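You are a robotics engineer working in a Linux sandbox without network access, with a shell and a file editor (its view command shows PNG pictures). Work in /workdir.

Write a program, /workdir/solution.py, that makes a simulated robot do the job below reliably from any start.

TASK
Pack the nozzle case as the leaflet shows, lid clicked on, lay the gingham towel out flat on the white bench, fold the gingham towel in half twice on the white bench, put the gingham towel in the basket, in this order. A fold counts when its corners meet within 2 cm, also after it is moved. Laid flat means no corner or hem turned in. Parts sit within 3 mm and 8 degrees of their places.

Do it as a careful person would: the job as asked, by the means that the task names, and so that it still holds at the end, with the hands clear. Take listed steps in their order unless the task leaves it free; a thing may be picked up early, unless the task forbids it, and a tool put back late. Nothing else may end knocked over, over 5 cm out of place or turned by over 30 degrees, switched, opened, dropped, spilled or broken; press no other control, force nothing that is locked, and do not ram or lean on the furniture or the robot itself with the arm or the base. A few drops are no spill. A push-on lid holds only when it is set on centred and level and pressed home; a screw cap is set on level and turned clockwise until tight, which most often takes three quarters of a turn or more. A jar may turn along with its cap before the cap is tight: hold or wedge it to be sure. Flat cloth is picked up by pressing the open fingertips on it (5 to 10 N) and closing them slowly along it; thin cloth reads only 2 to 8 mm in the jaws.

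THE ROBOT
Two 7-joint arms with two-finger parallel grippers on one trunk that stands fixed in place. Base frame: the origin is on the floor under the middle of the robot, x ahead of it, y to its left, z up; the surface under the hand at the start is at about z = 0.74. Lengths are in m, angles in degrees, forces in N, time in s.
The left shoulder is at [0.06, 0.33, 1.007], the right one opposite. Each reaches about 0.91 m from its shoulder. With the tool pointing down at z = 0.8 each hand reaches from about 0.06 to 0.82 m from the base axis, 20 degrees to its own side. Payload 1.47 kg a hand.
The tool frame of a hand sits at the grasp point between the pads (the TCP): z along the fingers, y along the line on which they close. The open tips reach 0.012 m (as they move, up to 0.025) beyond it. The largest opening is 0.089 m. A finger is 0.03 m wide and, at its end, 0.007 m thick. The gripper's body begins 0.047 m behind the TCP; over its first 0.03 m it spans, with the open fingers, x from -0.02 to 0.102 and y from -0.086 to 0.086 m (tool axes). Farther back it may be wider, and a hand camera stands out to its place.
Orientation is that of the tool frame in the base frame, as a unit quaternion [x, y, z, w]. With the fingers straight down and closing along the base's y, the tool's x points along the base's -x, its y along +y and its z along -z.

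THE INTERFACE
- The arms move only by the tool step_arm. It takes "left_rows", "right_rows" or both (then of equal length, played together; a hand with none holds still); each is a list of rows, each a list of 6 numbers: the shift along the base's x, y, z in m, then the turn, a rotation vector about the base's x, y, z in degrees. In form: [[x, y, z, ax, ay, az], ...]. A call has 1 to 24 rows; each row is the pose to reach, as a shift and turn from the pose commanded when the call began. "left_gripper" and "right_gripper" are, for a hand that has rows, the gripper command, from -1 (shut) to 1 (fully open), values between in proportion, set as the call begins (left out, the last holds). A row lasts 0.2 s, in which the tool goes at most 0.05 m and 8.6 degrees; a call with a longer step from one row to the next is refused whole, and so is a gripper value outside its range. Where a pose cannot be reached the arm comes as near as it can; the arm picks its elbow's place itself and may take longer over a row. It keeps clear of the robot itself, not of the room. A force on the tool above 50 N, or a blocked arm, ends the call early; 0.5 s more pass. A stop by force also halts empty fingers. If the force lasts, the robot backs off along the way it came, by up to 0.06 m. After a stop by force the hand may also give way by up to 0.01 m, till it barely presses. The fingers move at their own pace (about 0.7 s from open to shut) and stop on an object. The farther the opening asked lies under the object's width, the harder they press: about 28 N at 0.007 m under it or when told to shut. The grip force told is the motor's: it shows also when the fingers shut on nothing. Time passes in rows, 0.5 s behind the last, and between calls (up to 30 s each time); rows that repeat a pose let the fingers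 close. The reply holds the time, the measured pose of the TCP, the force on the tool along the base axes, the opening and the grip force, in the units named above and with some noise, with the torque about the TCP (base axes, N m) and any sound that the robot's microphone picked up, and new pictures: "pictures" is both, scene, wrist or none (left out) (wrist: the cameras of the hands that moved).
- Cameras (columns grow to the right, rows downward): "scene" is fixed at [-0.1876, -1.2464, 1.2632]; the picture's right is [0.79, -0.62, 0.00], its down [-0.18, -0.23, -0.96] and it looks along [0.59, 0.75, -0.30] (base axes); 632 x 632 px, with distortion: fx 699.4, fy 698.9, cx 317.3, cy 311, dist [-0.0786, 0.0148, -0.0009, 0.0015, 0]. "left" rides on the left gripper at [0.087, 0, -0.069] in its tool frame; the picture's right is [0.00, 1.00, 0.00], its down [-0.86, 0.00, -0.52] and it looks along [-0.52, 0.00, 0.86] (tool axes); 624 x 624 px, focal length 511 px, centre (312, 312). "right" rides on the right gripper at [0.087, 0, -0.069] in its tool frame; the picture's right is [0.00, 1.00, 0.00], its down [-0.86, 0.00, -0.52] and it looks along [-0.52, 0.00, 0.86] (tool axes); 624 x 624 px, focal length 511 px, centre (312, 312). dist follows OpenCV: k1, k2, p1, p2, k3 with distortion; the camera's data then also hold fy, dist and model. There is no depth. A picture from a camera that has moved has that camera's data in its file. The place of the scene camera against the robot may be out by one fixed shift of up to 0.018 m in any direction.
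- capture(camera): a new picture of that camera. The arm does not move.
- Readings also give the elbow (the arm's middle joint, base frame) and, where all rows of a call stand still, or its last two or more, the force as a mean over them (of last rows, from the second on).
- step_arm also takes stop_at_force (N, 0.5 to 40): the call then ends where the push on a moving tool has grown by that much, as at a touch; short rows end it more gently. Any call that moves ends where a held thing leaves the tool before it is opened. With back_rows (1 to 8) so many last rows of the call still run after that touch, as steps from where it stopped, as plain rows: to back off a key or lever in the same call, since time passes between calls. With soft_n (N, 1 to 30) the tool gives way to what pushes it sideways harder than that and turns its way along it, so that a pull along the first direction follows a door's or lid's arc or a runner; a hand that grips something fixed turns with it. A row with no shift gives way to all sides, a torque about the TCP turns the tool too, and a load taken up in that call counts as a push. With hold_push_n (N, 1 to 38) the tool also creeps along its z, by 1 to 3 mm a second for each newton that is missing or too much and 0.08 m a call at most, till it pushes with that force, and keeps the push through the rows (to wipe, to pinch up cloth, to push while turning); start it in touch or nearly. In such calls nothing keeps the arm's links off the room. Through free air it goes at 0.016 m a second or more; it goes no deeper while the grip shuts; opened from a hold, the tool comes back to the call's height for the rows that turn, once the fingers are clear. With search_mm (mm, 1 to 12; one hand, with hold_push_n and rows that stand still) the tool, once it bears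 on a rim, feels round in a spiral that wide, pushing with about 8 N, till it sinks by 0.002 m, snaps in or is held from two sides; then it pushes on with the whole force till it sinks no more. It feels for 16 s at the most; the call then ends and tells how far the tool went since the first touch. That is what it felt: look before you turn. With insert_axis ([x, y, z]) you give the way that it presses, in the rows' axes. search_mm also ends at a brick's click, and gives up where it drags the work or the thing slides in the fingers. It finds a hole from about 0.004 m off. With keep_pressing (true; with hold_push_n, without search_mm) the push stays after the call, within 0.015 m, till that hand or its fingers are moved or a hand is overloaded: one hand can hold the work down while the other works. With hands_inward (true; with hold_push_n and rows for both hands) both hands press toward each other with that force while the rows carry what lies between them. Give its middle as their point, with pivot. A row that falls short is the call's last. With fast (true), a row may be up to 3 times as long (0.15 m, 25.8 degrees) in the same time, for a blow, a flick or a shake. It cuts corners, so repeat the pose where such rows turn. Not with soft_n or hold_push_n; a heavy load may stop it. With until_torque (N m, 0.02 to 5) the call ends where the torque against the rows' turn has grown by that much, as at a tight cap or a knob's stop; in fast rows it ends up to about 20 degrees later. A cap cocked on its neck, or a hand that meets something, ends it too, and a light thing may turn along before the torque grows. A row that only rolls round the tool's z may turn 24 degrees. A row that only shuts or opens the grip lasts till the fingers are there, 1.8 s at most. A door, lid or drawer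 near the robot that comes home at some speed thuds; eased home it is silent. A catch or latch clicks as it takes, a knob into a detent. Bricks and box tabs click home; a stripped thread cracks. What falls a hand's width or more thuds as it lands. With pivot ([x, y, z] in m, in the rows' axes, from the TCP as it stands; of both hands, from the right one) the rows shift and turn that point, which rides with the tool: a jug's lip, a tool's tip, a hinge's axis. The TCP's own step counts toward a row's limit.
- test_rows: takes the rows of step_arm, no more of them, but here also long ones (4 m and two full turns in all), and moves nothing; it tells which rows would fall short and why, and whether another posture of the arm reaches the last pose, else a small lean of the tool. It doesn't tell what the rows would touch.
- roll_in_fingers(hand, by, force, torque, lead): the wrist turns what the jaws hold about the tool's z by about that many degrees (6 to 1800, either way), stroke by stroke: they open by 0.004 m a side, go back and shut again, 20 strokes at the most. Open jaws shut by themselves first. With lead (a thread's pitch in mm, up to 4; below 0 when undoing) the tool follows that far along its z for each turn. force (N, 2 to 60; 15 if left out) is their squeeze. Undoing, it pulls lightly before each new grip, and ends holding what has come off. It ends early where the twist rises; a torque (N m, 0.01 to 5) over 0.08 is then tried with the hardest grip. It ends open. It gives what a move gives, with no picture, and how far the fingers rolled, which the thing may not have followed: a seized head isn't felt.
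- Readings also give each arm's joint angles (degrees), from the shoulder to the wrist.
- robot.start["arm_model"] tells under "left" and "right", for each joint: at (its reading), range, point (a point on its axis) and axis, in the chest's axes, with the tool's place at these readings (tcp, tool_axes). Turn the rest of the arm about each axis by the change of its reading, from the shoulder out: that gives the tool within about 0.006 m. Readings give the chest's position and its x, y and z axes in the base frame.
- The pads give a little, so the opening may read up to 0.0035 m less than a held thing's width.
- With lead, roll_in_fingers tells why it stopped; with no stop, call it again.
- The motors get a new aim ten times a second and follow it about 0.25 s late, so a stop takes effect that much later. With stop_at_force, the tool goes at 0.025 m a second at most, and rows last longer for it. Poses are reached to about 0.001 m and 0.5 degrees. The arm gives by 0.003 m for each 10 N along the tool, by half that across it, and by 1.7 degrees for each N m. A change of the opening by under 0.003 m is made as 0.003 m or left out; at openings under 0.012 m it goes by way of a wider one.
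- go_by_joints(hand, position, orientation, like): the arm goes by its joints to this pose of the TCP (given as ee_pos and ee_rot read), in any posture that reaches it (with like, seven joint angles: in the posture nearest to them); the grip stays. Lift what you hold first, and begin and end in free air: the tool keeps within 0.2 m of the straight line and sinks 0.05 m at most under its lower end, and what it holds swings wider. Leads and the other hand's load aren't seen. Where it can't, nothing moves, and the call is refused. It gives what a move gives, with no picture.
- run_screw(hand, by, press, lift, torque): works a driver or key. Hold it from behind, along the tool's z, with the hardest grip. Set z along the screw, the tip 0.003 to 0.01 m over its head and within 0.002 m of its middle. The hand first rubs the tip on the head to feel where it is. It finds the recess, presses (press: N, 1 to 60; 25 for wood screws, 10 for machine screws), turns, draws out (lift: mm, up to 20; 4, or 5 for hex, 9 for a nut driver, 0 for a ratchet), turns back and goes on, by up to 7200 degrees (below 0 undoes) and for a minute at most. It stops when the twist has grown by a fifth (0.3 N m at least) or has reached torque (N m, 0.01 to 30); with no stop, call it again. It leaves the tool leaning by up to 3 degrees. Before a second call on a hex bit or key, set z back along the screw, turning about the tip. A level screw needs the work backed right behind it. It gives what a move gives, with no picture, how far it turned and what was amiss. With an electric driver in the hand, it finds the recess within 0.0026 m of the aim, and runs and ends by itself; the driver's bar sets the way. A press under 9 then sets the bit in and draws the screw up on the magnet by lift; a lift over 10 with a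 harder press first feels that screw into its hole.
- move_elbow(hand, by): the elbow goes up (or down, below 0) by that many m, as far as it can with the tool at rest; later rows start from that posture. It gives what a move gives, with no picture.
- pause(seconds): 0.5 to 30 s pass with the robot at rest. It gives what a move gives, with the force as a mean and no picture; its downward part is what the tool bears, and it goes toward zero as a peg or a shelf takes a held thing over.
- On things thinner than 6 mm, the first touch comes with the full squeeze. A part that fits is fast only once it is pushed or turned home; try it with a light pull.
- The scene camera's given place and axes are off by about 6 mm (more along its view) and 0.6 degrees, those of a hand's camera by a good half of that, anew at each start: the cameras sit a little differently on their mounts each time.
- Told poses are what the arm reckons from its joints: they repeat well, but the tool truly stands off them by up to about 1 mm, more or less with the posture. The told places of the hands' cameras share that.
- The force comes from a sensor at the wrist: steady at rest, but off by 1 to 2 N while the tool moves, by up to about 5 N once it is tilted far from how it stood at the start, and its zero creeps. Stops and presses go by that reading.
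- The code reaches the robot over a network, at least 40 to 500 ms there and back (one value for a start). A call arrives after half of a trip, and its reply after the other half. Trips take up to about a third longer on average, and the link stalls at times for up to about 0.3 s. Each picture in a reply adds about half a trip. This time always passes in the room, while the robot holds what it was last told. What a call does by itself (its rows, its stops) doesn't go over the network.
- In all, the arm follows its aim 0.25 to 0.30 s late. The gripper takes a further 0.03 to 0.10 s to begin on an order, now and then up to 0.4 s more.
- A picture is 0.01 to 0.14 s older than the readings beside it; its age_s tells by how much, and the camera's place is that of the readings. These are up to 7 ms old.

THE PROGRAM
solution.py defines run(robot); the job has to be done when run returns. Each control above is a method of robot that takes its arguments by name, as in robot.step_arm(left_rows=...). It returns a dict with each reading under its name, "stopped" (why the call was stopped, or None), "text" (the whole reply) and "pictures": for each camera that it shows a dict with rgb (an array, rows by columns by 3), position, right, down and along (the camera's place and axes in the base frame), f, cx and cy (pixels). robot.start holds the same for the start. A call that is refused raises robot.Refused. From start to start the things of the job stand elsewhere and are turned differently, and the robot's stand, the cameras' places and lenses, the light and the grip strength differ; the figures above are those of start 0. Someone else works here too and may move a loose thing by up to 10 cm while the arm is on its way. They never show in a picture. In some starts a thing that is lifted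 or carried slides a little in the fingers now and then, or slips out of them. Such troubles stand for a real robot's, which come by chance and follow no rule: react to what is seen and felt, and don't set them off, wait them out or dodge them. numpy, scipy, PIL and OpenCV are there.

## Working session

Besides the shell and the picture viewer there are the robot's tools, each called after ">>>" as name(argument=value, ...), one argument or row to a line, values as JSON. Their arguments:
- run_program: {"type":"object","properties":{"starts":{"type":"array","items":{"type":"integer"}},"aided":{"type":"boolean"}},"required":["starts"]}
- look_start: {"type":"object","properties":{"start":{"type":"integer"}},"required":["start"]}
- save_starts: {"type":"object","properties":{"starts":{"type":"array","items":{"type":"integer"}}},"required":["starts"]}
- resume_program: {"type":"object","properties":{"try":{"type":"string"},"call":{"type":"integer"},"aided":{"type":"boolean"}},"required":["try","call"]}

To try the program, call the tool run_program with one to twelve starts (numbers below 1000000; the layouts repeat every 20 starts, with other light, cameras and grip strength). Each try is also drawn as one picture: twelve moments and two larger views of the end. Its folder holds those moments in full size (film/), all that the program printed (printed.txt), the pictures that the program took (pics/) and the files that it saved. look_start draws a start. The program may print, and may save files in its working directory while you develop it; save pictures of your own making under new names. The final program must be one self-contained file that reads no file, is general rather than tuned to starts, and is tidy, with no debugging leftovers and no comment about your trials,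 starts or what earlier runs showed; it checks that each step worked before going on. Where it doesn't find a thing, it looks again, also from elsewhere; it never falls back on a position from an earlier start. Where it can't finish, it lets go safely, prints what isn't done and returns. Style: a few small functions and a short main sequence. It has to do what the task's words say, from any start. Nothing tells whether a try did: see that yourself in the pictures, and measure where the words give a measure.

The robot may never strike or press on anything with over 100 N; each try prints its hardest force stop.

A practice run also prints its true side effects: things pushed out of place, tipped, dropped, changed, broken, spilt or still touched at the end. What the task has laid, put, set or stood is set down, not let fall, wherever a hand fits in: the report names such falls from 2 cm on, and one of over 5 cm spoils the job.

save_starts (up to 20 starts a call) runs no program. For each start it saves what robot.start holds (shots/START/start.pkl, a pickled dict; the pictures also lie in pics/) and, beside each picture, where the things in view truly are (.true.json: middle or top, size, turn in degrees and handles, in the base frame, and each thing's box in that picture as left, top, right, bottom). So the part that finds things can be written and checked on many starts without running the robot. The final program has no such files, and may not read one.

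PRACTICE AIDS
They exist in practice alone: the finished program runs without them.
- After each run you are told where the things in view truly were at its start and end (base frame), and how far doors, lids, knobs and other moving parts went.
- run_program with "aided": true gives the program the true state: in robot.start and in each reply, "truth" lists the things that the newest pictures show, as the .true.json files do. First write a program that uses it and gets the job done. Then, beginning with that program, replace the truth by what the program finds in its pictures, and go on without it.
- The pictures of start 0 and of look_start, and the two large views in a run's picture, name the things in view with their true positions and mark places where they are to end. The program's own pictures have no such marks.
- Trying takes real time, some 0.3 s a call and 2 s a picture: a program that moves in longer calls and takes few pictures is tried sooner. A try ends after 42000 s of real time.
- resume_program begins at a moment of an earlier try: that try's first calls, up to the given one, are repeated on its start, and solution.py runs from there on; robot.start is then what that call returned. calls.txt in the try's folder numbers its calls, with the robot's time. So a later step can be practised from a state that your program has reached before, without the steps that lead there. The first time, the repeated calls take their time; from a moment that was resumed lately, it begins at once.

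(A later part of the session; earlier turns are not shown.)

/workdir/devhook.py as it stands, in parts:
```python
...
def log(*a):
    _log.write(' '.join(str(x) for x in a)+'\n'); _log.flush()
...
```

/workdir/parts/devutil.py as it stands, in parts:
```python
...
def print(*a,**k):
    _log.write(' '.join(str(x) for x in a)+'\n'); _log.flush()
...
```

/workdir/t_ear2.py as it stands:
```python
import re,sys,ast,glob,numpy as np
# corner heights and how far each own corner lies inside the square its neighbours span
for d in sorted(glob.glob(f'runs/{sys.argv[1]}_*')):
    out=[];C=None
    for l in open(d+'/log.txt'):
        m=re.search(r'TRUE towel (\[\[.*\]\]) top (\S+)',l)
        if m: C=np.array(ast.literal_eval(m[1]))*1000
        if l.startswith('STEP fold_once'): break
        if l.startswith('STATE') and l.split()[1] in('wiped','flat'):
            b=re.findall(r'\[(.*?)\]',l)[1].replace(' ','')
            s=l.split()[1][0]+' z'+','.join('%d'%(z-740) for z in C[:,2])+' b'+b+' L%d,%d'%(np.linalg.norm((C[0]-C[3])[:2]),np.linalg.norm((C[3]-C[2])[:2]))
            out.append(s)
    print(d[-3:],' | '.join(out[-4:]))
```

>>> run_program(
  starts=[1006,1007,1018,1013,1004,1011,1010,1001,1016,1017,1014,1008],
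  aided=true,
)

```text
start 1006: the program ran to its end; ended at 259 s after 149 calls; force stops 0; side effects: none; picture: runs/025_start1006/film.png
truly, at the start (base frame, m): nozzle case middle [0.504, -0.207, 0.76], turned -94.0 degrees; large piping nozzle middle [0.423, -0.138, 0.764], turned -94.0 degrees; large piping nozzle middle [0.355, -0.177, 0.764], turned -94.0 degrees; large piping nozzle middle [0.417, -0.224, 0.764], turned -94.0 degrees; large piping nozzle middle [0.35, -0.263, 0.764], turned -94.0 degrees; small piping nozzle middle [0.358, -0.134, 0.759], turned -94.0 degrees; small piping nozzle middle [0.42, -0.181, 0.759], turned -94.0 degrees; small piping nozzle middle [0.352, -0.22, 0.759], turned -94.0 degrees; small piping nozzle middle [0.415, -0.267, 0.759], turned -94.0 degrees; nozzle case lid middle [0.588, -0.213, 0.769], turned -94.0 degrees; gingham towel middle [0.454, 0.123, 0.762], its own corners [[0.441, 0.148, 0.741], [0.523, 0.0, 0.745], [0.374, 0.018, 0.741], [0.417, 0.293, 0.761]], 21% lying open; white bench top [0.596, 0.145, 0.74], turned -90.0 degrees; basket top [0.476, 0.564, 0.745], turned -90.0 degrees; draining tray middle [0.464, -0.205, 0.744], turned -94.0 degrees; nozzle leaflet middle [0.773, 0.165, 0.873], turned -100.0 degrees
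truly, at the end (base frame, m): nozzle case middle [0.504, -0.207, 0.76], turned -94.0 degrees; large piping nozzle middle [0.423, -0.138, 0.764], turned -94.0 degrees; large piping nozzle middle [0.355, -0.177, 0.764], turned -94.0 degrees; large piping nozzle middle [0.417, -0.224, 0.764], turned -94.0 degrees; large piping nozzle middle [0.35, -0.263, 0.764], turned -94.0 degrees; small piping nozzle middle [0.358, -0.134, 0.759], turned -94.0 degrees; small piping nozzle middle [0.42, -0.181, 0.759], turned -94.0 degrees; small piping nozzle middle [0.352, -0.22, 0.759], turned -94.0 degrees; small piping nozzle middle [0.415, -0.267, 0.759], turned -94.0 degrees; nozzle case lid middle [0.588, -0.213, 0.769], turned -94.0 degrees; gingham towel middle [0.472, 0.55, 0.749], its own corners [[0.579, 0.467, 0.746], [0.574, 0.465, 0.747], [0.573, 0.463, 0.757], [0.58, 0.469, 0.761]], 26% lying open; white bench top [0.596, 0.145, 0.74], turned -90.0 degrees; basket top [0.476, 0.566, 0.745], turned -90.0 degrees; draining tray middle [0.464, -0.205, 0.744], turned -94.0 degrees; basket middle [0.476, 0.566, 0.762], turned -90.0 degrees
The case is packed and shut, and the towel lies folded in the basket.

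start 1007: the program ran to its end; ended at 561 s after 288 calls; force stops 0; side effects: none; picture: runs/025_start1007/film.png
truly, at the start (base frame, m): nozzle case middle [0.501, -0.234, 0.76], turned -92.0 degrees; large piping nozzle middle [0.418, -0.167, 0.764], turned -92.0 degrees; large piping nozzle middle [0.352, -0.208, 0.764], turned -92.0 degrees; large piping nozzle middle [0.415, -0.253, 0.764], turned -92.0 degrees; large piping nozzle middle [0.349, -0.294, 0.764], turned -92.0 degrees; small piping nozzle middle [0.353, -0.165, 0.759], turned -92.0 degrees; small piping nozzle middle [0.417, -0.21, 0.759], turned -92.0 degrees; small piping nozzle middle [0.35, -0.251, 0.759], turned -92.0 degrees; small piping nozzle middle [0.414, -0.296, 0.759], turned -92.0 degrees; nozzle case lid middle [0.586, -0.237, 0.769], turned -92.0 degrees; gingham towel middle [0.454, 0.123, 0.762], its own corners [[0.441, 0.147, 0.741], [0.523, 0.0, 0.745], [0.374, 0.018, 0.741], [0.417, 0.293, 0.761]], 21% lying open; white bench top [0.596, 0.145, 0.74], turned -90.0 degrees; draining tray middle [0.461, -0.233, 0.744], turned -92.0 degrees; nozzle leaflet middle [0.778, 0.161, 0.873], turned -90.0 degrees
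truly, at the end (base frame, m): nozzle case middle [0.501, -0.234, 0.76], turned -92.0 degrees; large piping nozzle middle [0.418, -0.167, 0.764], turned -92.0 degrees; large piping nozzle middle [0.352, -0.208, 0.764], turned -92.0 degrees; large piping nozzle middle [0.415, -0.253, 0.764], turned -92.0 degrees; large piping nozzle middle [0.349, -0.294, 0.764], turned -92.0 degrees; small piping nozzle middle [0.353, -0.165, 0.759], turned -92.0 degrees; small piping nozzle middle [0.417, -0.21, 0.759], turned -92.0 degrees; small piping nozzle middle [0.35, -0.251, 0.759], turned -92.0 degrees; small piping nozzle middle [0.414, -0.296, 0.759], turned -92.0 degrees; nozzle case lid middle [0.586, -0.237, 0.769], turned -92.0 degrees; gingham towel middle [0.463, 0.124, 0.742], its own corners [[0.597, 0.36, 0.741], [0.59, -0.108, 0.741], [0.304, -0.112, 0.749], [0.331, 0.357, 0.741]], 96% lying open; white bench top [0.596, 0.145, 0.74], turned -90.0 degrees; draining tray middle [0.461, -0.233, 0.744], turned -92.0 degrees; basket middle [0.471, 0.506, 0.762], turned -98.0 degrees
timeout

start 1018: the program ran to its end; ended at 560 s after 283 calls; force stops 0; side effects: none; picture: runs/025_start1018/film.png
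truly, at the start (base frame, m): nozzle case middle [0.45, -0.24, 0.76], turned -89.0 degrees; large piping nozzle middle [0.365, -0.176, 0.764], turned -89.0 degrees; large piping nozzle middle [0.3, -0.22, 0.764], turned -89.0 degrees; large piping nozzle middle [0.366, -0.262, 0.764], turned -89.0 degrees; large piping nozzle middle [0.301, -0.306, 0.764], turned -89.0 degrees; small piping nozzle middle [0.3, -0.177, 0.759], turned -89.0 degrees; small piping nozzle middle [0.365, -0.219, 0.759], turned -89.0 degrees; small piping nozzle middle [0.301, -0.263, 0.759], turned -89.0 degrees; small piping nozzle middle [0.366, -0.305, 0.759], turned -89.0 degrees; nozzle case lid middle [0.535, -0.239, 0.769], turned -89.0 degrees; gingham towel middle [0.404, 0.123, 0.762], its own corners [[0.391, 0.147, 0.741], [0.473, 0.0, 0.745], [0.324, 0.018, 0.741], [0.367, 0.293, 0.761]], 21% lying open; white bench top [0.546, 0.145, 0.74], turned -90.0 degrees; basket top [0.413, 0.528, 0.745], turned -89.0 degrees; draining tray middle [0.41, -0.24, 0.744], turned -89.0 degrees; nozzle leaflet middle [0.714, 0.114, 0.873], turned -99.0 degrees
truly, at the end (base frame, m): nozzle case middle [0.45, -0.24, 0.76], turned -89.0 degrees; large piping nozzle middle [0.365, -0.176, 0.764], turned -89.0 degrees; large piping nozzle middle [0.3, -0.22, 0.764], turned -89.0 degrees; large piping nozzle middle [0.366, -0.262, 0.764], turned -89.0 degrees; large piping nozzle middle [0.301, -0.306, 0.764], turned -89.0 degrees; small piping nozzle middle [0.3, -0.177, 0.759], turned -89.0 degrees; small piping nozzle middle [0.365, -0.219, 0.759], turned -89.0 degrees; small piping nozzle middle [0.301, -0.263, 0.759], turned -89.0 degrees; small piping nozzle middle [0.366, -0.305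, 0.759], turned -89.0 degrees; nozzle case lid middle [0.535, -0.239, 0.769], turned -89.0 degrees; gingham towel middle [0.399, 0.096, 0.744], its own corners [[0.524, 0.039, 0.742], [0.503, 0.013, 0.742], [0.52, 0.026, 0.746], [0.517, 0.038, 0.75]], 28% lying open; basket top [0.413, 0.528, 0.745], turned -89.0 degrees; draining tray middle [0.41, -0.24, 0.744], turned -89.0 degrees; nozzle leaflet middle [0.714, 0.114, 0.873], turned -99.0 degrees; basket middle [0.413, 0.528, 0.762], turned -89.0 degrees
timeout

start 1013: the program ran to its end; ended at 306 s after 167 calls; force stops 0; side effects: none; picture: runs/025_start1013/film.png
truly, at the start (base frame, m): nozzle case middle [0.453, -0.385, 0.76], turned -93.0 degrees; large piping nozzle middle [0.372, -0.316, 0.764], turned -93.0 degrees; large piping nozzle middle [0.305, -0.355, 0.764], turned -93.0 degrees; large piping nozzle middle [0.367, -0.402, 0.764], turned -93.0 degrees; large piping nozzle middle [0.3, -0.441, 0.764], turned -93.0 degrees; small piping nozzle middle [0.307, -0.312, 0.759], turned -93.0 degrees; small piping nozzle middle [0.37, -0.359, 0.759], turned -93.0 degrees; small piping nozzle middle [0.302, -0.398, 0.759], turned -93.0 degrees; small piping nozzle middle [0.365, -0.445, 0.759], turned -93.0 degrees; nozzle case lid middle [0.538, -0.39, 0.769], turned -93.0 degrees; gingham towel middle [0.404, -0.027, 0.762], its own corners [[0.391, -0.003, 0.741], [0.473, -0.15, 0.745], [0.324, -0.132, 0.741], [0.367, 0.143, 0.761]], 21% lying open; white bench top [0.546, -0.005, 0.74], turned -90.0 degrees; draining tray middle [0.413, -0.383, 0.744], turned -93.0 degrees; nozzle leaflet middle [0.716, -0.041, 0.873], turned -84.0 degrees
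truly, at the end (base frame, m): nozzle case middle [0.453, -0.385, 0.76], turned -93.0 degrees; large piping nozzle middle [0.372, -0.316, 0.764], turned -93.0 degrees; large piping nozzle middle [0.305, -0.355, 0.764], turned -93.0 degrees; large piping nozzle middle [0.367, -0.402, 0.764], turned -93.0 degrees; large piping nozzle middle [0.3, -0.441, 0.764], turned -93.0 degrees; small piping nozzle middle [0.307, -0.312, 0.759], turned -93.0 degrees; small piping nozzle middle [0.37, -0.359, 0.759], turned -93.0 degrees; small piping nozzle middle [0.302, -0.398, 0.759], turned -93.0 degrees; small piping nozzle middle [0.365, -0.445, 0.759], turned -93.0 degrees; nozzle case lid middle [0.538, -0.39, 0.769], turned -93.0 degrees; gingham towel middle [0.394, 0.359, 0.749], its own corners [[0.504, 0.281, 0.746], [0.502, 0.278, 0.747], [0.499, 0.276, 0.748], [0.502, 0.284, 0.763]], 26% lying open; white bench top [0.546, -0.005, 0.74], turned -90.0 degrees; basket top [0.399, 0.372, 0.745], turned -89.0 degrees; draining tray middle [0.413, -0.383, 0.744], turned -93.0 degrees; basket middle [0.399, 0.372, 0.762], turned -89.0 degrees
The case is packed and shut, and the towel lies folded in the basket.

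start 1004: the program ran to its end; ended at 348 s after 159 calls; force stops 0; side effects: none; picture: runs/025_start1004/film.png
truly, at the start (base frame, m): nozzle case middle [0.503, -0.43, 0.76], turned -88.0 degrees; large piping nozzle middle [0.416, -0.369, 0.764], turned -88.0 degrees; large piping nozzle middle [0.353, -0.414, 0.764], turned -88.0 degrees; large piping nozzle middle [0.419, -0.455, 0.764], turned -88.0 degrees; large piping nozzle middle [0.356, -0.5, 0.764], turned -88.0 degrees; small piping nozzle middle [0.351, -0.371, 0.759], turned -88.0 degrees; small piping nozzle middle [0.418, -0.412, 0.759], turned -88.0 degrees; small piping nozzle middle [0.354, -0.457, 0.759], turned -88.0 degrees; small piping nozzle middle [0.421, -0.498, 0.759], turned -88.0 degrees; nozzle case lid middle [0.588, -0.427, 0.769], turned -88.0 degrees; gingham towel middle [0.454, -0.077, 0.762], its own corners [[0.441, -0.052, 0.741], [0.523, -0.2, 0.745], [0.374, -0.182, 0.741], [0.417, 0.093, 0.761]], 21% lying open; white bench top [0.596, -0.055, 0.74], turned -90.0 degrees; basket top [0.484, 0.351, 0.745], turned -87.0 degrees; nozzle leaflet middle [0.756, -0.03, 0.873], turned -81.0 degrees; draining tray middle [0.463, -0.432, 0.744], turned -88.0 degrees
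truly, at the end (base frame, m): nozzle case middle [0.503, -0.43, 0.76], turned -88.0 degrees; large piping nozzle middle [0.416, -0.369, 0.764], turned -88.0 degrees; large piping nozzle middle [0.353, -0.414, 0.764], turned -88.0 degrees; large piping nozzle middle [0.419, -0.455, 0.764], turned -88.0 degrees; large piping nozzle middle [0.356, -0.5, 0.764], turned -88.0 degrees; small piping nozzle middle [0.351, -0.371, 0.759], turned -88.0 degrees; small piping nozzle middle [0.418, -0.412, 0.759], turned -88.0 degrees; small piping nozzle middle [0.354, -0.457, 0.759], turned -88.0 degrees; small piping nozzle middle [0.421, -0.498, 0.759], turned -88.0 degrees; nozzle case lid middle [0.588, -0.427, 0.769], turned -88.0 degrees; gingham towel middle [0.48, 0.339, 0.749], its own corners [[0.592, 0.264, 0.748], [0.587, 0.26, 0.75], [0.591, 0.262, 0.753], [0.589, 0.268, 0.766]], 26% lying open; white bench top [0.596, -0.055, 0.74], turned -90.0 degrees; basket top [0.484, 0.355, 0.745], turned -87.0 degrees; draining tray middle [0.463, -0.432, 0.744], turned -88.0 degrees; basket middle [0.484, 0.355, 0.762], turned -87.0 degrees
The case is packed and shut, and the towel lies folded in the basket.

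start 1011: the program ran to its end; ended at 425 s after 228 calls; force stops 0; side effects: none; picture: runs/025_start1011/film.png
truly, at the start (base frame, m): nozzle case middle [0.501, -0.28, 0.76], turned -90.0 degrees; large piping nozzle middle [0.416, -0.216, 0.764], turned -90.0 degrees; large piping nozzle middle [0.351, -0.259, 0.764], turned -90.0 degrees; large piping nozzle middle [0.416, -0.302, 0.764], turned -90.0 degrees; large piping nozzle middle [0.351, -0.345, 0.764], turned -90.0 degrees; small piping nozzle middle [0.351, -0.216, 0.759], turned -90.0 degrees; small piping nozzle middle [0.416, -0.259, 0.759], turned -90.0 degrees; small piping nozzle middle [0.351, -0.302, 0.759], turned -90.0 degrees; small piping nozzle middle [0.416, -0.345, 0.759], turned -90.0 degrees; nozzle case lid middle [0.586, -0.28, 0.769], turned -90.0 degrees; gingham towel middle [0.454, 0.073, 0.762], its own corners [[0.441, 0.097, 0.741], [0.523, -0.05, 0.745], [0.374, -0.032, 0.741], [0.417, 0.243, 0.761]], 21% lying open; white bench top [0.596, 0.095, 0.74], turned -90.0 degrees; basket top [0.441, 0.454, 0.745], turned -99.0 degrees; draining tray middle [0.461, -0.28, 0.744], turned -90.0 degrees
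truly, at the end (base frame, m): nozzle case middle [0.508, -0.282, 0.76], turned -91.0 degrees; large piping nozzle middle [0.423, -0.217, 0.764], turned -91.0 degrees; large piping nozzle middle [0.358, -0.259, 0.764], turned -91.0 degrees; large piping nozzle middle [0.422, -0.303, 0.764], turned -91.0 degrees; large piping nozzle middle [0.357, -0.345, 0.764], turned -91.0 degrees; small piping nozzle middle [0.358, -0.216, 0.759], turned -91.0 degrees; small piping nozzle middle [0.423, -0.26, 0.759], turned -91.0 degrees; small piping nozzle middle [0.357, -0.302, 0.759], turned -91.0 degrees; small piping nozzle middle [0.422, -0.346, 0.759], turned -91.0 degrees; nozzle case lid middle [0.592, -0.283, 0.769], turned -91.0 degrees; gingham towel middle [0.452, 0.001, 0.743], its own corners [[0.565, 0.15, 0.741], [0.56, 0.156, 0.741], [0.569, -0.142, 0.741], [0.565, -0.146, 0.753]], 48% lying open; white bench top [0.596, 0.095, 0.74], turned -90.0 degrees; basket top [0.441, 0.454, 0.745], turned -99.0 degrees; nozzle leaflet middle [0.78, 0.11, 0.873], turned -105.0 degrees; draining tray middle [0.467, -0.282, 0.744], turned -91.0 degrees
Stopped: the folds do not come out right. Not done: fold it twice, put it in the basket.

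start 1010: the program ran to its end; ended at 562 s after 308 calls; force stops 0; side effects: none; picture: runs/025_start1010/film.png
truly, at the start (base frame, m): nozzle case middle [0.554, -0.278, 0.76], turned -92.0 degrees; large piping nozzle middle [0.472, -0.21, 0.764], turned -92.0 degrees; large piping nozzle middle [0.405, -0.25, 0.764], turned -92.0 degrees; large piping nozzle middle [0.468, -0.296, 0.764], turned -92.0 degrees; large piping nozzle middle [0.401, -0.336, 0.764], turned -92.0 degrees; small piping nozzle middle [0.407, -0.207, 0.759], turned -92.0 degrees; small piping nozzle middle [0.47, -0.253, 0.759], turned -92.0 degrees; small piping nozzle middle [0.403, -0.293, 0.759], turned -92.0 degrees; small piping nozzle middle [0.466, -0.339, 0.759], turned -92.0 degrees; nozzle case lid middle [0.639, -0.281, 0.769], turned -92.0 degrees; gingham towel middle [0.504, 0.073, 0.762], its own corners [[0.491, 0.097, 0.741], [0.573, -0.05, 0.745], [0.424, -0.032, 0.741], [0.467, 0.243, 0.761]], 21% lying open; white bench top [0.646, 0.095, 0.74], turned -90.0 degrees; basket top [0.479, 0.448, 0.745], turned -85.0 degrees; draining tray middle [0.514, -0.276, 0.744], turned -92.0 degrees
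truly, at the end (base frame, m): nozzle case middle [0.554, -0.278, 0.76], turned -92.0 degrees; large piping nozzle middle [0.405, -0.25, 0.764], turned -92.0 degrees; large piping nozzle middle [0.468, -0.296, 0.764], turned -92.0 degrees; large piping nozzle middle [0.401, -0.336, 0.764], turned -92.0 degrees; small piping nozzle middle [0.407, -0.207, 0.759], turned -92.0 degrees; small piping nozzle middle [0.47, -0.253, 0.759], turned -92.0 degrees; small piping nozzle middle [0.403, -0.293, 0.759], turned -92.0 degrees; small piping nozzle middle [0.466, -0.339, 0.759], turned -92.0 degrees; nozzle case lid middle [0.639, -0.281, 0.769], turned -92.0 degrees; gingham towel middle [0.473, 0.425, 0.749], its own corners [[0.597, 0.371, 0.757], [0.578, 0.345, 0.768], [0.577, 0.345, 0.763], [0.584, 0.359, 0.746]], 27% lying open; white bench top [0.646, 0.095, 0.74], turned -90.0 degrees; basket top [0.479, 0.448, 0.745], turned -85.0 degrees; draining tray middle [0.514, -0.276, 0.744], turned -92.0 degrees; basket middle [0.479, 0.448, 0.762], turned -85.0 degrees
timeout

start 1001: the program ran to its end; ended at 274 s after 146 calls; force stops 0; side effects: none; picture: runs/025_start1001/film.png
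truly, at the start (base frame, m): nozzle case middle [0.554, -0.339, 0.76], turned -91.0 degrees; large piping nozzle middle [0.471, -0.272, 0.764], turned -91.0 degrees; large piping nozzle middle [0.405, -0.314, 0.764], turned -91.0 degrees; large piping nozzle middle [0.469, -0.358, 0.764], turned -91.0 degrees; large piping nozzle middle [0.402, -0.4, 0.764], turned -91.0 degrees; small piping nozzle middle [0.406, -0.271, 0.759], turned -91.0 degrees; small piping nozzle middle [0.47, -0.315, 0.759], turned -91.0 degrees; small piping nozzle middle [0.404, -0.357, 0.759], turned -91.0 degrees; small piping nozzle middle [0.467, -0.401, 0.759], turned -91.0 degrees; nozzle case lid middle [0.639, -0.341, 0.769], turned -91.0 degrees; gingham towel middle [0.504, 0.023, 0.762], its own corners [[0.491, 0.047, 0.741], [0.573, -0.1, 0.745], [0.424, -0.082, 0.741], [0.467, 0.193, 0.761]], 21% lying open; white bench top [0.646, 0.045, 0.74], turned -90.0 degrees; basket top [0.504, 0.457, 0.745], turned -90.0 degrees; draining tray middle [0.514, -0.338, 0.744], turned -91.0 degrees; nozzle leaflet middle [0.842, 0.038, 0.873], turned -80.0 degrees; basket middle [0.504, 0.457, 0.762], turned -90.0 degrees
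truly, at the end (base frame, m): nozzle case middle [0.554, -0.339, 0.76], turned -91.0 degrees; large piping nozzle middle [0.471, -0.272, 0.764], turned -91.0 degrees; large piping nozzle middle [0.405, -0.314, 0.764], turned -91.0 degrees; large piping nozzle middle [0.469, -0.358, 0.764], turned -91.0 degrees; large piping nozzle middle [0.402, -0.4, 0.764], turned -91.0 degrees; small piping nozzle middle [0.406, -0.271, 0.759], turned -91.0 degrees; small piping nozzle middle [0.47, -0.315, 0.759], turned -91.0 degrees; small piping nozzle middle [0.404, -0.357, 0.759], turned -91.0 degrees; small piping nozzle middle [0.467, -0.401, 0.759], turned -91.0 degrees; nozzle case lid middle [0.639, -0.341, 0.769], turned -91.0 degrees; gingham towel middle [0.5, 0.443, 0.749], its own corners [[0.611, 0.365, 0.748], [0.608, 0.361, 0.751], [0.608, 0.361, 0.753], [0.609, 0.368, 0.762]], 26% lying open; white bench top [0.646, 0.045, 0.74], turned -90.0 degrees; basket top [0.504, 0.46, 0.745], turned -90.0 degrees; draining tray middle [0.514, -0.338, 0.744], turned -91.0 degrees; basket middle [0.504, 0.46, 0.762], turned -90.0 degrees
The case is packed and shut, and the towel lies folded in the basket.

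start 1016: the program ran to its end; ended at 563 s after 260 calls; force stops 0; side effects: none; picture: runs/025_start1016/film.png
truly, at the start (base frame, m): nozzle case middle [0.601, -0.38, 0.76], turned -90.0 degrees; large piping nozzle middle [0.516, -0.316, 0.764], turned -90.0 degrees; large piping nozzle middle [0.451, -0.359, 0.764], turned -90.0 degrees; large piping nozzle middle [0.516, -0.402, 0.764], turned -90.0 degrees; large piping nozzle middle [0.451, -0.445, 0.764], turned -90.0 degrees; small piping nozzle middle [0.451, -0.316, 0.759], turned -90.0 degrees; small piping nozzle middle [0.516, -0.359, 0.759], turned -90.0 degrees; small piping nozzle middle [0.451, -0.402, 0.759], turned -90.0 degrees; small piping nozzle middle [0.516, -0.445, 0.759], turned -90.0 degrees; nozzle case lid middle [0.686, -0.38, 0.769], turned -90.0 degrees; gingham towel middle [0.554, -0.027, 0.762], its own corners [[0.541, -0.003, 0.741], [0.623, -0.15, 0.745], [0.474, -0.132, 0.741], [0.517, 0.143, 0.761]], 21% lying open; white bench top [0.696, -0.005, 0.74], turned -90.0 degrees; draining tray middle [0.561, -0.38, 0.744], turned -90.0 degrees
truly, at the end (base frame, m): nozzle case middle [0.611, -0.375, 0.76], turned -91.0 degrees; large piping nozzle middle [0.514, -0.263, 0.752], turned 144.0 degrees; large piping nozzle middle [0.452, -0.302, 0.752], turned 91.0 degrees; large piping nozzle middle [0.551, -0.425, 0.752], turned -177.0 degrees; large piping nozzle middle [0.46, -0.438, 0.764], turned -101.0 degrees; small piping nozzle middle [0.444, -0.263, 0.746], turned 178.0 degrees; small piping nozzle middle [0.588, -0.229, 0.746], turned 114.0 degrees; small piping nozzle middle [0.473, -0.414, 0.75], turned 172.0 degrees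; small piping nozzle middle [0.522, -0.454, 0.759], turned -92.0 degrees; nozzle case lid middle [0.692, -0.387, 0.769], turned -89.0 degrees; gingham towel middle [0.546, -0.082, 0.745], its own corners [[0.666, -0.141, 0.742], [0.653, -0.163, 0.741], [0.654, -0.167, 0.747], [0.652, -0.147, 0.758]], 27% lying open; white bench top [0.696, -0.005, 0.74], turned -90.0 degrees; nozzle leaflet middle [0.901, -0.041, 0.873], turned -83.0 degrees; basket middle [0.541, 0.351, 0.762], turned -99.0 degrees; draining tray middle [0.571, -0.379, 0.744], turned -90.0 degrees; purple t-shirt middle [0.858, 0.381, 0.776], its own corners (two of the hem, then the upper outer ends) [[0.862, 0.301, 0.745], [0.855, 0.374, 0.745], [0.959, 0.425, 0.745], [0.78, 0.328, 0.745]], the middle of its top edge [0.886, 0.464, 0.749], 20% lying open
timeout

start 1017: the program ran to its end; ended at 277 s after 147 calls; force stops 0; side effects: none; picture: runs/025_start1017/film.png
truly, at the start (base frame, m): nozzle case middle [0.552, -0.269, 0.76], turned -89.0 degrees; large piping nozzle middle [0.466, -0.206, 0.764], turned -89.0 degrees; large piping nozzle middle [0.402, -0.25, 0.764], turned -89.0 degrees; large piping nozzle middle [0.467, -0.292, 0.764], turned -89.0 degrees; large piping nozzle middle [0.403, -0.336, 0.764], turned -89.0 degrees; small piping nozzle middle [0.401, -0.207, 0.759], turned -89.0 degrees; small piping nozzle middle [0.467, -0.249, 0.759], turned -89.0 degrees; small piping nozzle middle [0.402, -0.293, 0.759], turned -89.0 degrees; small piping nozzle middle [0.468, -0.335, 0.759], turned -89.0 degrees; nozzle case lid middle [0.637, -0.268, 0.769], turned -89.0 degrees; gingham towel middle [0.504, 0.073, 0.762], its own corners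 [[0.491, 0.097, 0.741], [0.573, -0.05, 0.745], [0.424, -0.032, 0.741], [0.467, 0.243, 0.761]], 21% lying open; white bench top [0.646, 0.095, 0.74], turned -90.0 degrees; draining tray middle [0.512, -0.27, 0.744], turned -89.0 degrees; basket middle [0.499, 0.455, 0.762], turned -88.0 degrees; nozzle leaflet middle [0.86, 0.108, 0.873], turned -93.0 degrees
truly, at the end (base frame, m): nozzle case middle [0.552, -0.269, 0.76], turned -89.0 degrees; large piping nozzle middle [0.466, -0.206, 0.764], turned -89.0 degrees; large piping nozzle middle [0.402, -0.25, 0.764], turned -89.0 degrees; large piping nozzle middle [0.467, -0.292, 0.764], turned -89.0 degrees; large piping nozzle middle [0.403, -0.336, 0.764], turned -89.0 degrees; small piping nozzle middle [0.401, -0.207, 0.759], turned -89.0 degrees; small piping nozzle middle [0.467, -0.249, 0.759], turned -89.0 degrees; small piping nozzle middle [0.402, -0.293, 0.759], turned -89.0 degrees; small piping nozzle middle [0.468, -0.335, 0.759], turned -89.0 degrees; nozzle case lid middle [0.637, -0.268, 0.769], turned -89.0 degrees; gingham towel middle [0.492, 0.442, 0.749], its own corners [[0.602, 0.363, 0.746], [0.598, 0.361, 0.747], [0.599, 0.358, 0.748], [0.598, 0.366, 0.767]], 25% lying open; white bench top [0.646, 0.095, 0.74], turned -90.0 degrees; basket top [0.499, 0.458, 0.745], turned -88.0 degrees; draining tray middle [0.512, -0.27, 0.744], turned -89.0 degrees; basket middle [0.499, 0.458, 0.762], turned -88.0 degrees
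The case is packed and shut, and the towel lies folded in the basket.

start 1014: the program ran to its end; ended at 553 s after 265 calls; force stops 6, the hardest at 58 N; side effects: none; picture: runs/025_start1014/film.png
truly, at the start (base frame, m): nozzle case middle [0.651, -0.28, 0.76], turned -90.0 degrees; large piping nozzle middle [0.566, -0.216, 0.764], turned -90.0 degrees; large piping nozzle middle [0.501, -0.259, 0.764], turned -90.0 degrees; large piping nozzle middle [0.566, -0.302, 0.764], turned -90.0 degrees; large piping nozzle middle [0.501, -0.345, 0.764], turned -90.0 degrees; small piping nozzle middle [0.501, -0.216, 0.759], turned -90.0 degrees; small piping nozzle middle [0.566, -0.259, 0.759], turned -90.0 degrees; small piping nozzle middle [0.501, -0.302, 0.759], turned -90.0 degrees; small piping nozzle middle [0.566, -0.345, 0.759], turned -90.0 degrees; nozzle case lid middle [0.736, -0.28, 0.769], turned -90.0 degrees; gingham towel middle [0.604, 0.073, 0.762], its own corners [[0.591, 0.097, 0.741], [0.673, -0.05, 0.745], [0.524, -0.032, 0.741], [0.567, 0.243, 0.761]], 21% lying open; white bench top [0.746, 0.095, 0.74], turned -90.0 degrees; draining tray middle [0.611, -0.28, 0.744], turned -90.0 degrees
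truly, at the end (base frame, m): nozzle case middle [0.651, -0.28, 0.76], turned -90.0 degrees; large piping nozzle middle [0.566, -0.216, 0.764], turned -90.0 degrees; large piping nozzle middle [0.501, -0.259, 0.764], turned -90.0 degrees; large piping nozzle middle [0.566, -0.302, 0.764], turned -90.0 degrees; large piping nozzle middle [0.501, -0.345, 0.764], turned -90.0 degrees; small piping nozzle middle [0.501, -0.216, 0.759], turned -90.0 degrees; small piping nozzle middle [0.566, -0.259, 0.759], turned -90.0 degrees; small piping nozzle middle [0.501, -0.302, 0.759], turned -90.0 degrees; small piping nozzle middle [0.566, -0.345, 0.759], turned -90.0 degrees; nozzle case lid middle [0.736, -0.28, 0.769], turned -90.0 degrees; gingham towel middle [0.608, 0.055, 0.743], its own corners [[0.412, -0.107, 0.741], [0.614, -0.081, 0.758], [0.65, 0.227, 0.758], [0.436, 0.192, 0.761]], 71% lying open; white bench top [0.746, 0.095, 0.74], turned -90.0 degrees; draining tray middle [0.611, -0.28, 0.744], turned -90.0 degrees; basket middle [0.591, 0.497, 0.762], turned -88.0 degrees
Stopped: stopped in row 2 (left hand): the force on the tool passed its limit at 52 N (the readings are from after the stop) (hand on the other arm); the commanded pose is now the measured one. Not done: fold it twice, put it in the basket.

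start 1008: the program ran to its end; ended at 315 s after 153 calls; force stops 0; side effects: none; picture: runs/025_start1008/film.png
truly, at the start (base frame, m): nozzle case middle [0.501, -0.28, 0.76], turned -90.0 degrees; large piping nozzle middle [0.416, -0.215, 0.764], turned -90.0 degrees; large piping nozzle middle [0.351, -0.258, 0.764], turned -90.0 degrees; large piping nozzle middle [0.416, -0.301, 0.764], turned -90.0 degrees; large piping nozzle middle [0.351, -0.344, 0.764], turned -90.0 degrees; small piping nozzle middle [0.351, -0.215, 0.759], turned -90.0 degrees; small piping nozzle middle [0.416, -0.258, 0.759], turned -90.0 degrees; small piping nozzle middle [0.351, -0.301, 0.759], turned -90.0 degrees; small piping nozzle middle [0.416, -0.344, 0.759], turned -90.0 degrees; nozzle case lid middle [0.586, -0.28, 0.769], turned -90.0 degrees; gingham towel middle [0.454, 0.073, 0.762], its own corners [[0.441, 0.098, 0.741], [0.523, -0.05, 0.745], [0.374, -0.032, 0.741], [0.417, 0.243, 0.761]], 21% lying open; white bench top [0.596, 0.095, 0.74], turned -90.0 degrees; draining tray middle [0.461, -0.28, 0.744], turned -90.0 degrees; nozzle leaflet middle [0.785, 0.099, 0.873], turned -98.0 degrees; basket middle [0.427, 0.48, 0.762], turned -92.0 degrees
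truly, at the end (base frame, m): nozzle case middle [0.501, -0.28, 0.76], turned -90.0 degrees; large piping nozzle middle [0.416, -0.215, 0.764], turned -90.0 degrees; large piping nozzle middle [0.351, -0.258, 0.764], turned -90.0 degrees; large piping nozzle middle [0.416, -0.301, 0.764], turned -90.0 degrees; large piping nozzle middle [0.351, -0.344, 0.764], turned -90.0 degrees; small piping nozzle middle [0.351, -0.215, 0.759], turned -90.0 degrees; small piping nozzle middle [0.416, -0.258, 0.759], turned -90.0 degrees; small piping nozzle middle [0.351, -0.301, 0.759], turned -90.0 degrees; small piping nozzle middle [0.416, -0.344, 0.759], turned -90.0 degrees; nozzle case lid middle [0.586, -0.28, 0.769], turned -90.0 degrees; gingham towel middle [0.421, 0.465, 0.749], its own corners [[0.525, 0.379, 0.747], [0.52, 0.378, 0.748], [0.522, 0.377, 0.76], [0.526, 0.383, 0.761]], 26% lying open; basket top [0.427, 0.483, 0.745], turned -92.0 degrees; draining tray middle [0.461, -0.28, 0.744], turned -90.0 degrees; basket middle [0.427, 0.483, 0.762], turned -92.0 degrees
The case is packed and shut, and the towel lies folded in the basket.
```

```bash
cd /workdir && cat > sumst.py <<'E'
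import sys,re,glob
# compact story of each try: states, gaps, pinch openings, misses
for d in sorted(glob.glob(f'runs/{sys.argv[1]}_*')):
    if len(sys.argv)>2 and not any(d.endswith(x) for x in sys.argv[2:]): continue
    out=[]; on=False
    for l in open(d+'/log.txt'):
        l=l.strip()
        if l.startswith('STEP flatten'): on=True
        if not on: continue
        if l.startswith('STATE'): out.append(l[6:].replace(', ',',').replace('miss','!').replace('spread','s'))
        elif l.startswith('GAP'): out.append('g'+l[4:])
        elif l.startswith('MISS'): out.append('<'+l[5:60]+'>')
        elif 'w0.000' in l and 'hold_push' in l and '> ' not in l: out.append('o'+'/'.join(re.findall(r' o(\d\S+)',l)))
    s=' '.join(out); print(d.split('start')[-1],s[:int(1500 if len(sys.argv)>2 else 420)]); print()
E
python3 sumst.py 025 1007 1018 1011 1010 1016 1014
```

```text
1007 start [282,156,317,30] [12,11,8,15] 0.212 <pinch stopped in row 1 (left hand): the held thing left> <spread stopped in row 1 (left hand): the held thing lef> sf1!! [279,156,315,32] [14,16,8,15] 0.212 o1.6/5.6 g371 sf1 [430,264,411,279] [5,27,14,3] 0.805 sf1 [432,270,410,278] [5,24,13,4] 0.818 o2.9/3.2 g439 sf-1 [443,288,472,235] [15,4,8,15] 0.880 o10.4/2.3 g458 sn-1 [473,292,479,257] [10,5,10,13] 0.959 wiped [471,307,461,273] [10,5,10,8] 0.968 o3.2/2.9 g448 sn1 [462,305,464,276] [10,2,12,7] 0.963 wiped [463,308,453,282] [7,3,8,10] 0.960 wiped [458,309,464,279] [9,3,10,6] 0.969 o2.3/2.3 g426 sn-1 [470,294,481,279] [9,3,5,2] 0.969 wiped [471,295,472,275] [9,3,3,6] 0.965 o4.3/2.3 g458 sn1 [463,306,469,279] [12,3,9,5] 0.971 o5.2/4.0 g445 sn1 [462,306,466,276] [11,3,11,6] 0.962 wiped [454,308,445,274] [14,3,8,12] 0.934 wiped [452,309,458,272] [13,3,11,7] 0.949 o2.3/2.9 g418 sn-1 [469,295,479,278] [10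,4,5,3] 0.967 wiped [471,294,477,281] [10,4,4,1] 0.963

1010 start [281,158,316,31] [14,11,7,15] 0.211 o1.6/5.1 g370 sf1 [467,301,433,316] [3,7,5,7] 0.940 o2.9/8.0 g447 sn1 [473,294,473,314] [3,12,5,4] 1.004 wiped [475,295,476,315] [2,13,4,4] 1.004 o1.9/4.5 g419 sn-1 [448,275,454,312] [2,30,4,7] 0.947 o4.5/2.4 g429 sf-1 [464,296,471,315] [10,3,11,1] 0.997 o4.8/4.0 g448 sn-1 [474,297,471,314] [9,5,8,1] 1.004 wiped [473,305,473,314] [9,5,3,1] 1.009 wiped [467,309,473,315] [9,4,3,1] 1.006 flat [467,308,473,311] [10,4,2,2] 1.004 o2.4/3.2 fold1 [312,236,321,230] [6,4,2,9] 0.515 o5.1/4.0 <fold_again missed a layer of the towel> fold2! [300,237,299,233] [6,3,2,8] 0.489 o4.8/4.8 fold2 [157,240,156,224] [15,10,15,5] 0.278 fold2 [157,240,155,225] [15,10,15,5] 0.279 <take_crease missed the crease> fold2! [158,237,156,225] [15,10,16,5] 0.280 <take_crease missed the crease> fold2!! [159,236,155,225] [13,11,16,5] 0.279 <take_crease missed the crease> fold2!!! [159,237,154,226] [13,10,16,4] 0.277 o6.1

1011 start [282,159,316,30] [13,11,8,14] 0.212 o1.6/2.7 g371 sf1 [446,266,419,314] [4,15,4,6] 0.862 o2.4/1.9 g461 sn1 [472,311,476,309] [4,1,3,2] 0.999 wiped [470,311,475,314] [2,1,4,2] 1.000 flat [473,310,472,311] [2,1,3,6] 1.001 o2.4/2.4 fold1 [314,236,318,237] [1,6,4,4] 0.514 o2.7/6.5 <fold_again missed a layer of the towel> fold2! [286,236,299,236] [3,6,4,7] 0.480 <fold_again the towel is not where it was seen> fold2! [285,235,300,237] [4,6,4,6] 0.480 <fold_again the towel is not where it was seen> fold2! [285,236,299,237] [3,6,4,6] 0.480 <fold_again the towel is not where it was seen> fold2! [285,235,298,238] [4,6,4,6] 0.479 <fold_again the towel is not where it was seen> fold2! [286,235,299,237] [3,6,4,6] 0.479 <fold_again the towel is not where it was seen> fold2! [284,236,300,237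] [4,6,3,6] 0.479 <fold_again the towel is not where it was seen> fold2! [286,235,300,237] [3,6,4,6] 0.480 <fold_again the towel is not where it was seen> fold2! [285,235,299,238] [3,6,4,6] 0.479 <fold_again the towel is not where it was seen> fold2! [286,235,298,236] [3,7,4,6] 0.479 <fold_again the towel is not where it was seen> fold2! [286,235,299,237] [3,6,4,6] 0.480 <fold_again the towel is not where it was seen> fold2! [284,237,298,237] [4,6,4,6] 0.480 <fold_again the towel is not where it was seen> fold2! [285,235,299,238] [3,6,4,6] 0.480 <fold_again the towel is not where it was seen>

1014 start [281,159,315,31] [12,11,7,15] 0.211 o1.6/4.0 g370 sf1 [468,308,438,315] [4,6,5,5] 0.946 o2.3/2.0 g461 sn1 [472,310,471,311] [5,2,6,2] 0.995 wiped [472,311,470,315] [2,2,6,2] 0.998 flat [474,311,466,309] [3,1,6,9] 0.999 o4.8/2.3 fold1 [320,234,320,235] [4,1,3,4] 0.514 o4.4/4.8 <fold_again missed a layer of the towel> fold2! [304,232,280,234] [4,3,5,6] 0.469 fold2! [304,231,281,236] [3,3,4,6] 0.469 o2.9/4.0 g268 sf1 [315,243,298,234] [11,2,3,10] 0.515 o2.3/0.0 <spread missed a corner> sf1! [285,244,308,239] [21,7,3,6] 0.511 o2.9/3.2 g243 sf1 [317,289,279,322] [4,5,10,23] 0.644 o2.3/7.2 g299 sn1 [309,335,299,308] [10,5,0,34] 0.708 o3.2/6.0 g301 sf1 [290,325,317,340] [21,2,3,9] 0.718 <centre stopped in row 13 (left hand): the force on the > sf1! [292,324,318,339] [21,2,3,9] 0.718 <centre stopped in row 13 (right hand): the force on the> sf1!! [291,325,317,340] [21,2,3,10] 0.719 <centre stopped in row 13 (left hand): the force on the > sf1!!! [290,325,317,340] [22,2,3,9] 0.719 <centre stopped in row 13 (left hand): the force on the > sf1!!!! [302,324,318,326] [22,3,3,10] 0.718 <centre a pose was out of reach> sf1!!!!! [292,324,317,338] [22,2,3,9] 0.717 sf1!!!!! [303,324,318,327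] [21,2,3,9] 0.719 <centre a pose was out of reach>

1016 start [282,156,316,30] [13,11,8,15] 0.210 o1.7/4.1 g372 sf1 [449,305,405,314] [2,6,1,7] 0.883 o2.3/3.2 g438 sn1 [451,306,403,311] [4,3,10,5] 0.896 o2.3/3.5 g442 sf1 [394,310,448,315] [4,16,4,2] 0.896 sf1 [389,315,444,316] [5,16,5,1] 0.896 o4.1/3.5 g429 sf-1 [470,301,474,318] [2,15,3,3] 1.009 sf-1 [474,295,475,316] [3,12,5,2] 1.006 o8.4/8.1 <stretch stopped in row 4 (right hand): the held thing l> <spread stopped in row 4 (right hand): the held thing le> sn-1!! [462,130,455,34] [9,8,24,15] 0.398 o3.2/4.9 g426 sf1 [474,190,451,247] [3,7,8,19] 0.733 o2.3/2.3 g440 sn1 [472,286,464,302] [4,20,4,16] 0.984 wiped [463,299,464,307] [3,14,5,17] 0.998 wiped [462,301,458,305] [4,14,7,15] 0.994 flat [463,299,454,298] [3,13,8,27] 0.992 o2.3/2.3 fold1 [312,230,309,239] [2,5,12,3] 0.507 o3.5/5.5

1018 start [281,154,313,31] [11,14,9,17] 0.211 o1.5/2.4 g371 sf1 [456,277,405,315] [3,13,14,1] 0.893 o2.4/11.7 g447 sn1 [470,313,467,313] [5,3,6,1] 1.001 wiped [470,307,474,317] [2,4,6,1] 1.003 flat [473,308,469,309] [2,3,6,6] 1.004 o3.5/2.9 fold1 [311,235,316,238] [2,6,3,5] 0.512 o4.8/5.3 fold2 [154,238,155,238] [3,5,14,3] 0.266 fold2 [155,237,155,237] [3,5,13,3] 0.266 <take_crease missed the crease> fold2! [156,235,154,238] [3,4,16,3] 0.269 <take_crease missed the crease> fold2!! [152,236,155,237] [4,5,17,4] 0.271 <take_crease missed the crease> fold2!!! [155,232,159,238] [3,7,17,3] 0.272 <take_crease missed the crease> fold2!!!! [155,233,159,237] [3,7,16,4] 0.272 <take_crease missed the crease> fold2!!!!! [151,237,159,238] [4,5,16,4] 0.273 <take_crease missed the crease> fold2!!!!!! [152,237,158,237] [4,6,17,4] 0.274 <take_crease missed the crease> fold2!!!!!!! [152,235,161,238] [4,7,16,3] 0.274 <take_crease missed the crease>
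```

```bash
cd /workdir && python3 sumf2.py 025 | grep -v -E '^ +fold2.*z[0-9]+ *$' | cut -c1-200 | head -60; python3 t_ear2.py 025 | cut -c1-200
```

```text
001 s4.7/2.5 fold1(5 -2 0)(3 2 12) s5.0/4.3 
    fold2 (4 5 2)(-1 -3 5)(-2 -6 7)(0 3 13) 13/13 z15 s5.0/4.3 s4.7 
    basket (2 1 8)(-1 -3 11)(-1 -3 13)(0 4 22) 7/14 z23
004 s2.9/2.3 fold1(5 1 1)(-6 -1 18) s6.4/4.4 
    fold2 (4 4 3)(-4 -1 4)(0 -5 6)(-1 3 19) 10/17 z19 s6.4/4.4 s4.8 
    basket (2 0 8)(-3 -4 10)(1 -2 13)(-1 4 26) 8/19 z26
006 s2.3/2.3 fold1(6 2 1)(6 0 6) s6.3/5.6 
    fold2 (4 7 1)(-4 -2 1)(-4 -6 8)(2 1 13) 15/17 z16 s6.3/5.6 s4.3 
    basket (2 1 6)(-2 -1 7)(-4 -3 17)(4 3 21) 9/16 z23
008 s2.4/2.4 fold1(7 3 1)(4 2 6) s6.1/4.4 
    fold2 (4 5 2)(-4 -1 1)(-2 -6 12)(3 3 13) 13/16 z21 s6.1/4.4 s4.8 
    basket (2 0 7)(-3 -1 8)(-1 -2 20)(3 4 21) 8/15 z29
010 s2.4/3.2 fold1(4 -7 7)(3 -6 -3) s5.1/4.0 MISS fold_again missed a layer of the towel SETBACK fold_again Setback('missed a layer of the  
    fold2miss (2 -149 8)(0 -147 1)(-2 151 7)(0 145 6) 300/300 z18 s4.8/4.8 
    fold2 (12 8 24)(0 -12 4)(-2 -10 2)(-10 13 6) 27/32 z35 MISS take_crease missed the crease 
    fold2miss (11 9 23)(0 -11 4)(-2 -10 1)(-10 13 6) 26/32 z36 MISS take_crease missed the crease 
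    fold2missmiss (10 10 23)(0 -12 4)(-2 -10 1)(-10 12 6) 26/32 z35 MISS take_crease missed the crease 
    fold2missmissmiss (11 10 22)(0 -12 5)(-1 -10 1)(-10 12 6) 26/31 z35 s4.8/4.8 s6.1 SETBACK stow Setback('the towel does not come alon
011 s2.4/2.4 fold1(5 -2 0)(-5 -8 12) s2.7/6.5 MISS fold_again missed a layer of the towel SETBACK fold_again Setback('missed a layer of the  
    fold2miss (0 146 1)(-5 152 1)(4 -146 1)(0 -150 13) 302/302 z21 MISS fold_again the towel is not where it was seen SETBACK fold_again Setback('the towel is not where 
    fold2miss (0 146 1)(-5 152 1)(4 -146 1)(0 -150 13) 302/302 z21 MISS fold_again the towel is not where it was seen SETBACK fold_again Setback('the towel is not where 
    fold2miss (0 146 1)(-5 152 1)(4 -146 1)(0 -150 13) 302/302 z21 MISS fold_again the towel is not where it was seen SETBACK fold_again Setback('the towel is not where 
    fold2miss (0 146 1)(-5 152 1)(4 -146 1)(0 -150 13) 302/302 z21 MISS fold_again the towel is not where it was seen SETBACK fold_again Setback('the towel is not where 
    fold2miss (0 146 1)(-5 152 1)(4 -146 1)(0 -150 13) 302/302 z21 MISS fold_again the towel is not where it was seen SETBACK fold_again Setback('the towel is not where 
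    fold2miss (0 146 1)(-5 152 1)(4 -146 1)(0 -150 13) 302/302 z21 MISS fold_again the towel is not where it was seen SETBACK fold_again Setback('the towel is not where 
    fold2miss (0 146 1)(-5 152 1)(4 -146 1)(0 -150 13) 302/302 z21 MISS fold_again the towel is not where it was seen SETBACK fold_again Setback('the towel is not where 
    fold2miss (0 146 1)(-5 152 1)(4 -146 1)(0 -150 13) 302/302 z21 MISS fold_again the towel is not where it was seen SETBACK fold_again Setback('the towel is not where 
    fold2miss (0 146 1)(-5 152 1)(4 -146 1)(0 -150 13) 302/302 z21 MISS fold_again the towel is not where it was seen SETBACK fold_again Setback('the towel is not where 
    fold2miss (0 146 1)(-5 152 1)(4 -146 1)(0 -150 13) 302/302 z21 MISS fold_again the towel is not where it was seen SETBACK fold_again Setback('the towel is not where 
    fold2miss (0 146 1)(-5 152 1)(4 -146 1)(0 -150 13) 302/302 z21 MISS fold_again the towel is not where it was seen SETBACK fold_again Setback('the towel is not where 
    fold2miss (0 146 1)(-5 152 1)(4 -146 1)(0 -150 13) 302/302 z21 MISS fold_again the towel is not where it was seen SETBACK fold_again Setback('the towel is not where
013 s2.7/2.7 fold1(0 5 0)(4 7 16) s5.6/4.4 
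    fold2 (4 5 1)(0 -1 1)(-2 -7 1)(0 3 20) 13/22 z20 s5.6/4.4 s6.0 
    basket (2 1 6)(0 -2 7)(-3 -4 8)(0 4 23) 9/17 z23
014 s4.8/2.3 fold1(-3 -7 0)(-1 -8 -8) s4.4/4.8 MISS fold_again missed a layer of the towel SETBACK fold_again Setback('missed a layer of the  
    fold2miss (4 -144 5)(8 -131 6)(-6 141 8)(-6 135 1) 285/285 z28 spreadf1(-23 -12 0)(-36 -10 -1) MISS spread missed a corner spreadf1miss(-25 5 0)(-28 -20 13) spreadf1(185 -6 11)(227 -47 0) spreadn1
016 s2.3/2.3 fold1(11 15 0)(-3 9 19) s3.5/5.5
017 s2.3/2.3 fold1(6 0 1)(-2 2 14) s4.8/3.9 
    fold2 (5 7 1)(-3 -1 1)(-1 -6 1)(-2 1 20) 14/21 z20 s4.8/3.9 s4.4 
    basket (3 1 6)(-1 -1 7)(0 -4 8)(-1 4 27) 8/22 z27
018 s3.5/2.9 fold1(8 -4 0)(3 -2 4) s4.8/5.3 
    fold2 (7 13 2)(-13 -13 1)(3 0 7)(2 0 10) 33/33 z21 MISS take_crease missed the crease 
    fold2miss (8 12 2)(-12 -13 1)(4 0 7)(1 2 10) 32/32 z21 MISS take_crease missed the crease 
    fold2missmiss (8 11 2)(-12 -14 1)(4 -1 7)(0 4 10) 32/32 z24 MISS take_crease missed the crease 
    fold2missmissmiss (8 11 2)(-12 -15 2)(4 -2 7)(0 6 10) 33/33 z24 MISS take_crease missed the crease SETBACK stow Setback('the towel does not come alon 
    fold2missmissmissmiss (8 11 2)(-12 -15 2)(4 -2 7)(1 6 10) 33/33 z24 MISS take_crease missed the crease 
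    fold2missmissmissmissmiss (8 11 2)(-12 -15 2)(4 -2 7)(1 6 10) 33/33 z25 MISS take_crease missed the crease 
    fold2missmissmissmissmissmiss (8 10 2)(-13 -16 2)(4 -2 6)(1 8 11) 33/33 z26 MISS take_crease missed the crease 
    fold2missmissmissmissmissmissmiss (8 10 2)(-13 -16 2)(4 -3 6)(1 9 10) 33/33 z25 MISS take_crease missed the crease
001 w z1,6,1,16 b2,2,5,2 L311,469 | f z1,6,1,6 b2,2,6,9 L310,470
004 w z1,5,7,17 b3,4,4,3 L310,470 | f z1,5,7,6 b3,2,4,9 L310,472
006 w z1,1,1,10 b2,4,6,1 L312,469 | f z1,1,1,3 b2,4,7,4 L310,471
007 w z1,1,9,1 b9,3,3,6 L262,470 | w z1,1,8,-20 b14,3,8,12 L260,461 | w z1,1,10,-20 b13,3,11,7 L259,455 | w z1,1,9,1 b10,4,4,1 L266,469
008 w z1,1,1,15 b2,5,5,2 L313,468 | f z1,1,1,5 b3,5,4,5 L311,470
010 w z1,1,16,16 b2,13,4,4 L311,467 | w z5,14,23,1 b9,5,3,1 L314,464 | w z5,12,11,1 b9,4,3,1 L314,463 | f z4,12,10,1 b10,4,2,2 L313,464
011 w z1,4,7,16 b2,1,4,2 L308,470 | f z1,5,7,6 b2,1,3,6 L312,471
013 w z1,6,22,16 b3,2,3,3 L310,461 | w z1,5,24,16 b3,1,3,3 L311,457 | f z1,6,22,6 b2,2,2,9 L310,462
014 w z1,4,1,16 b2,2,6,2 L311,468 | f z1,4,1,6 b3,1,6,9 L309,468
016 w z1,6,9,4 b3,14,5,17 L307,464 | w z1,6,6,5 b4,14,7,15 L306,456 | f z1,5,6,1 b3,13,8,27 L301,454
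017 w z1,0,30,16 b2,8,2,3 L311,460 | f z1,1,26,10 b2,4,2,6 L309,465
018 w z1,3,1,13 b2,4,6,1 L314,472 | f z1,3,1,1 b2,3,6,6 L310,470
```

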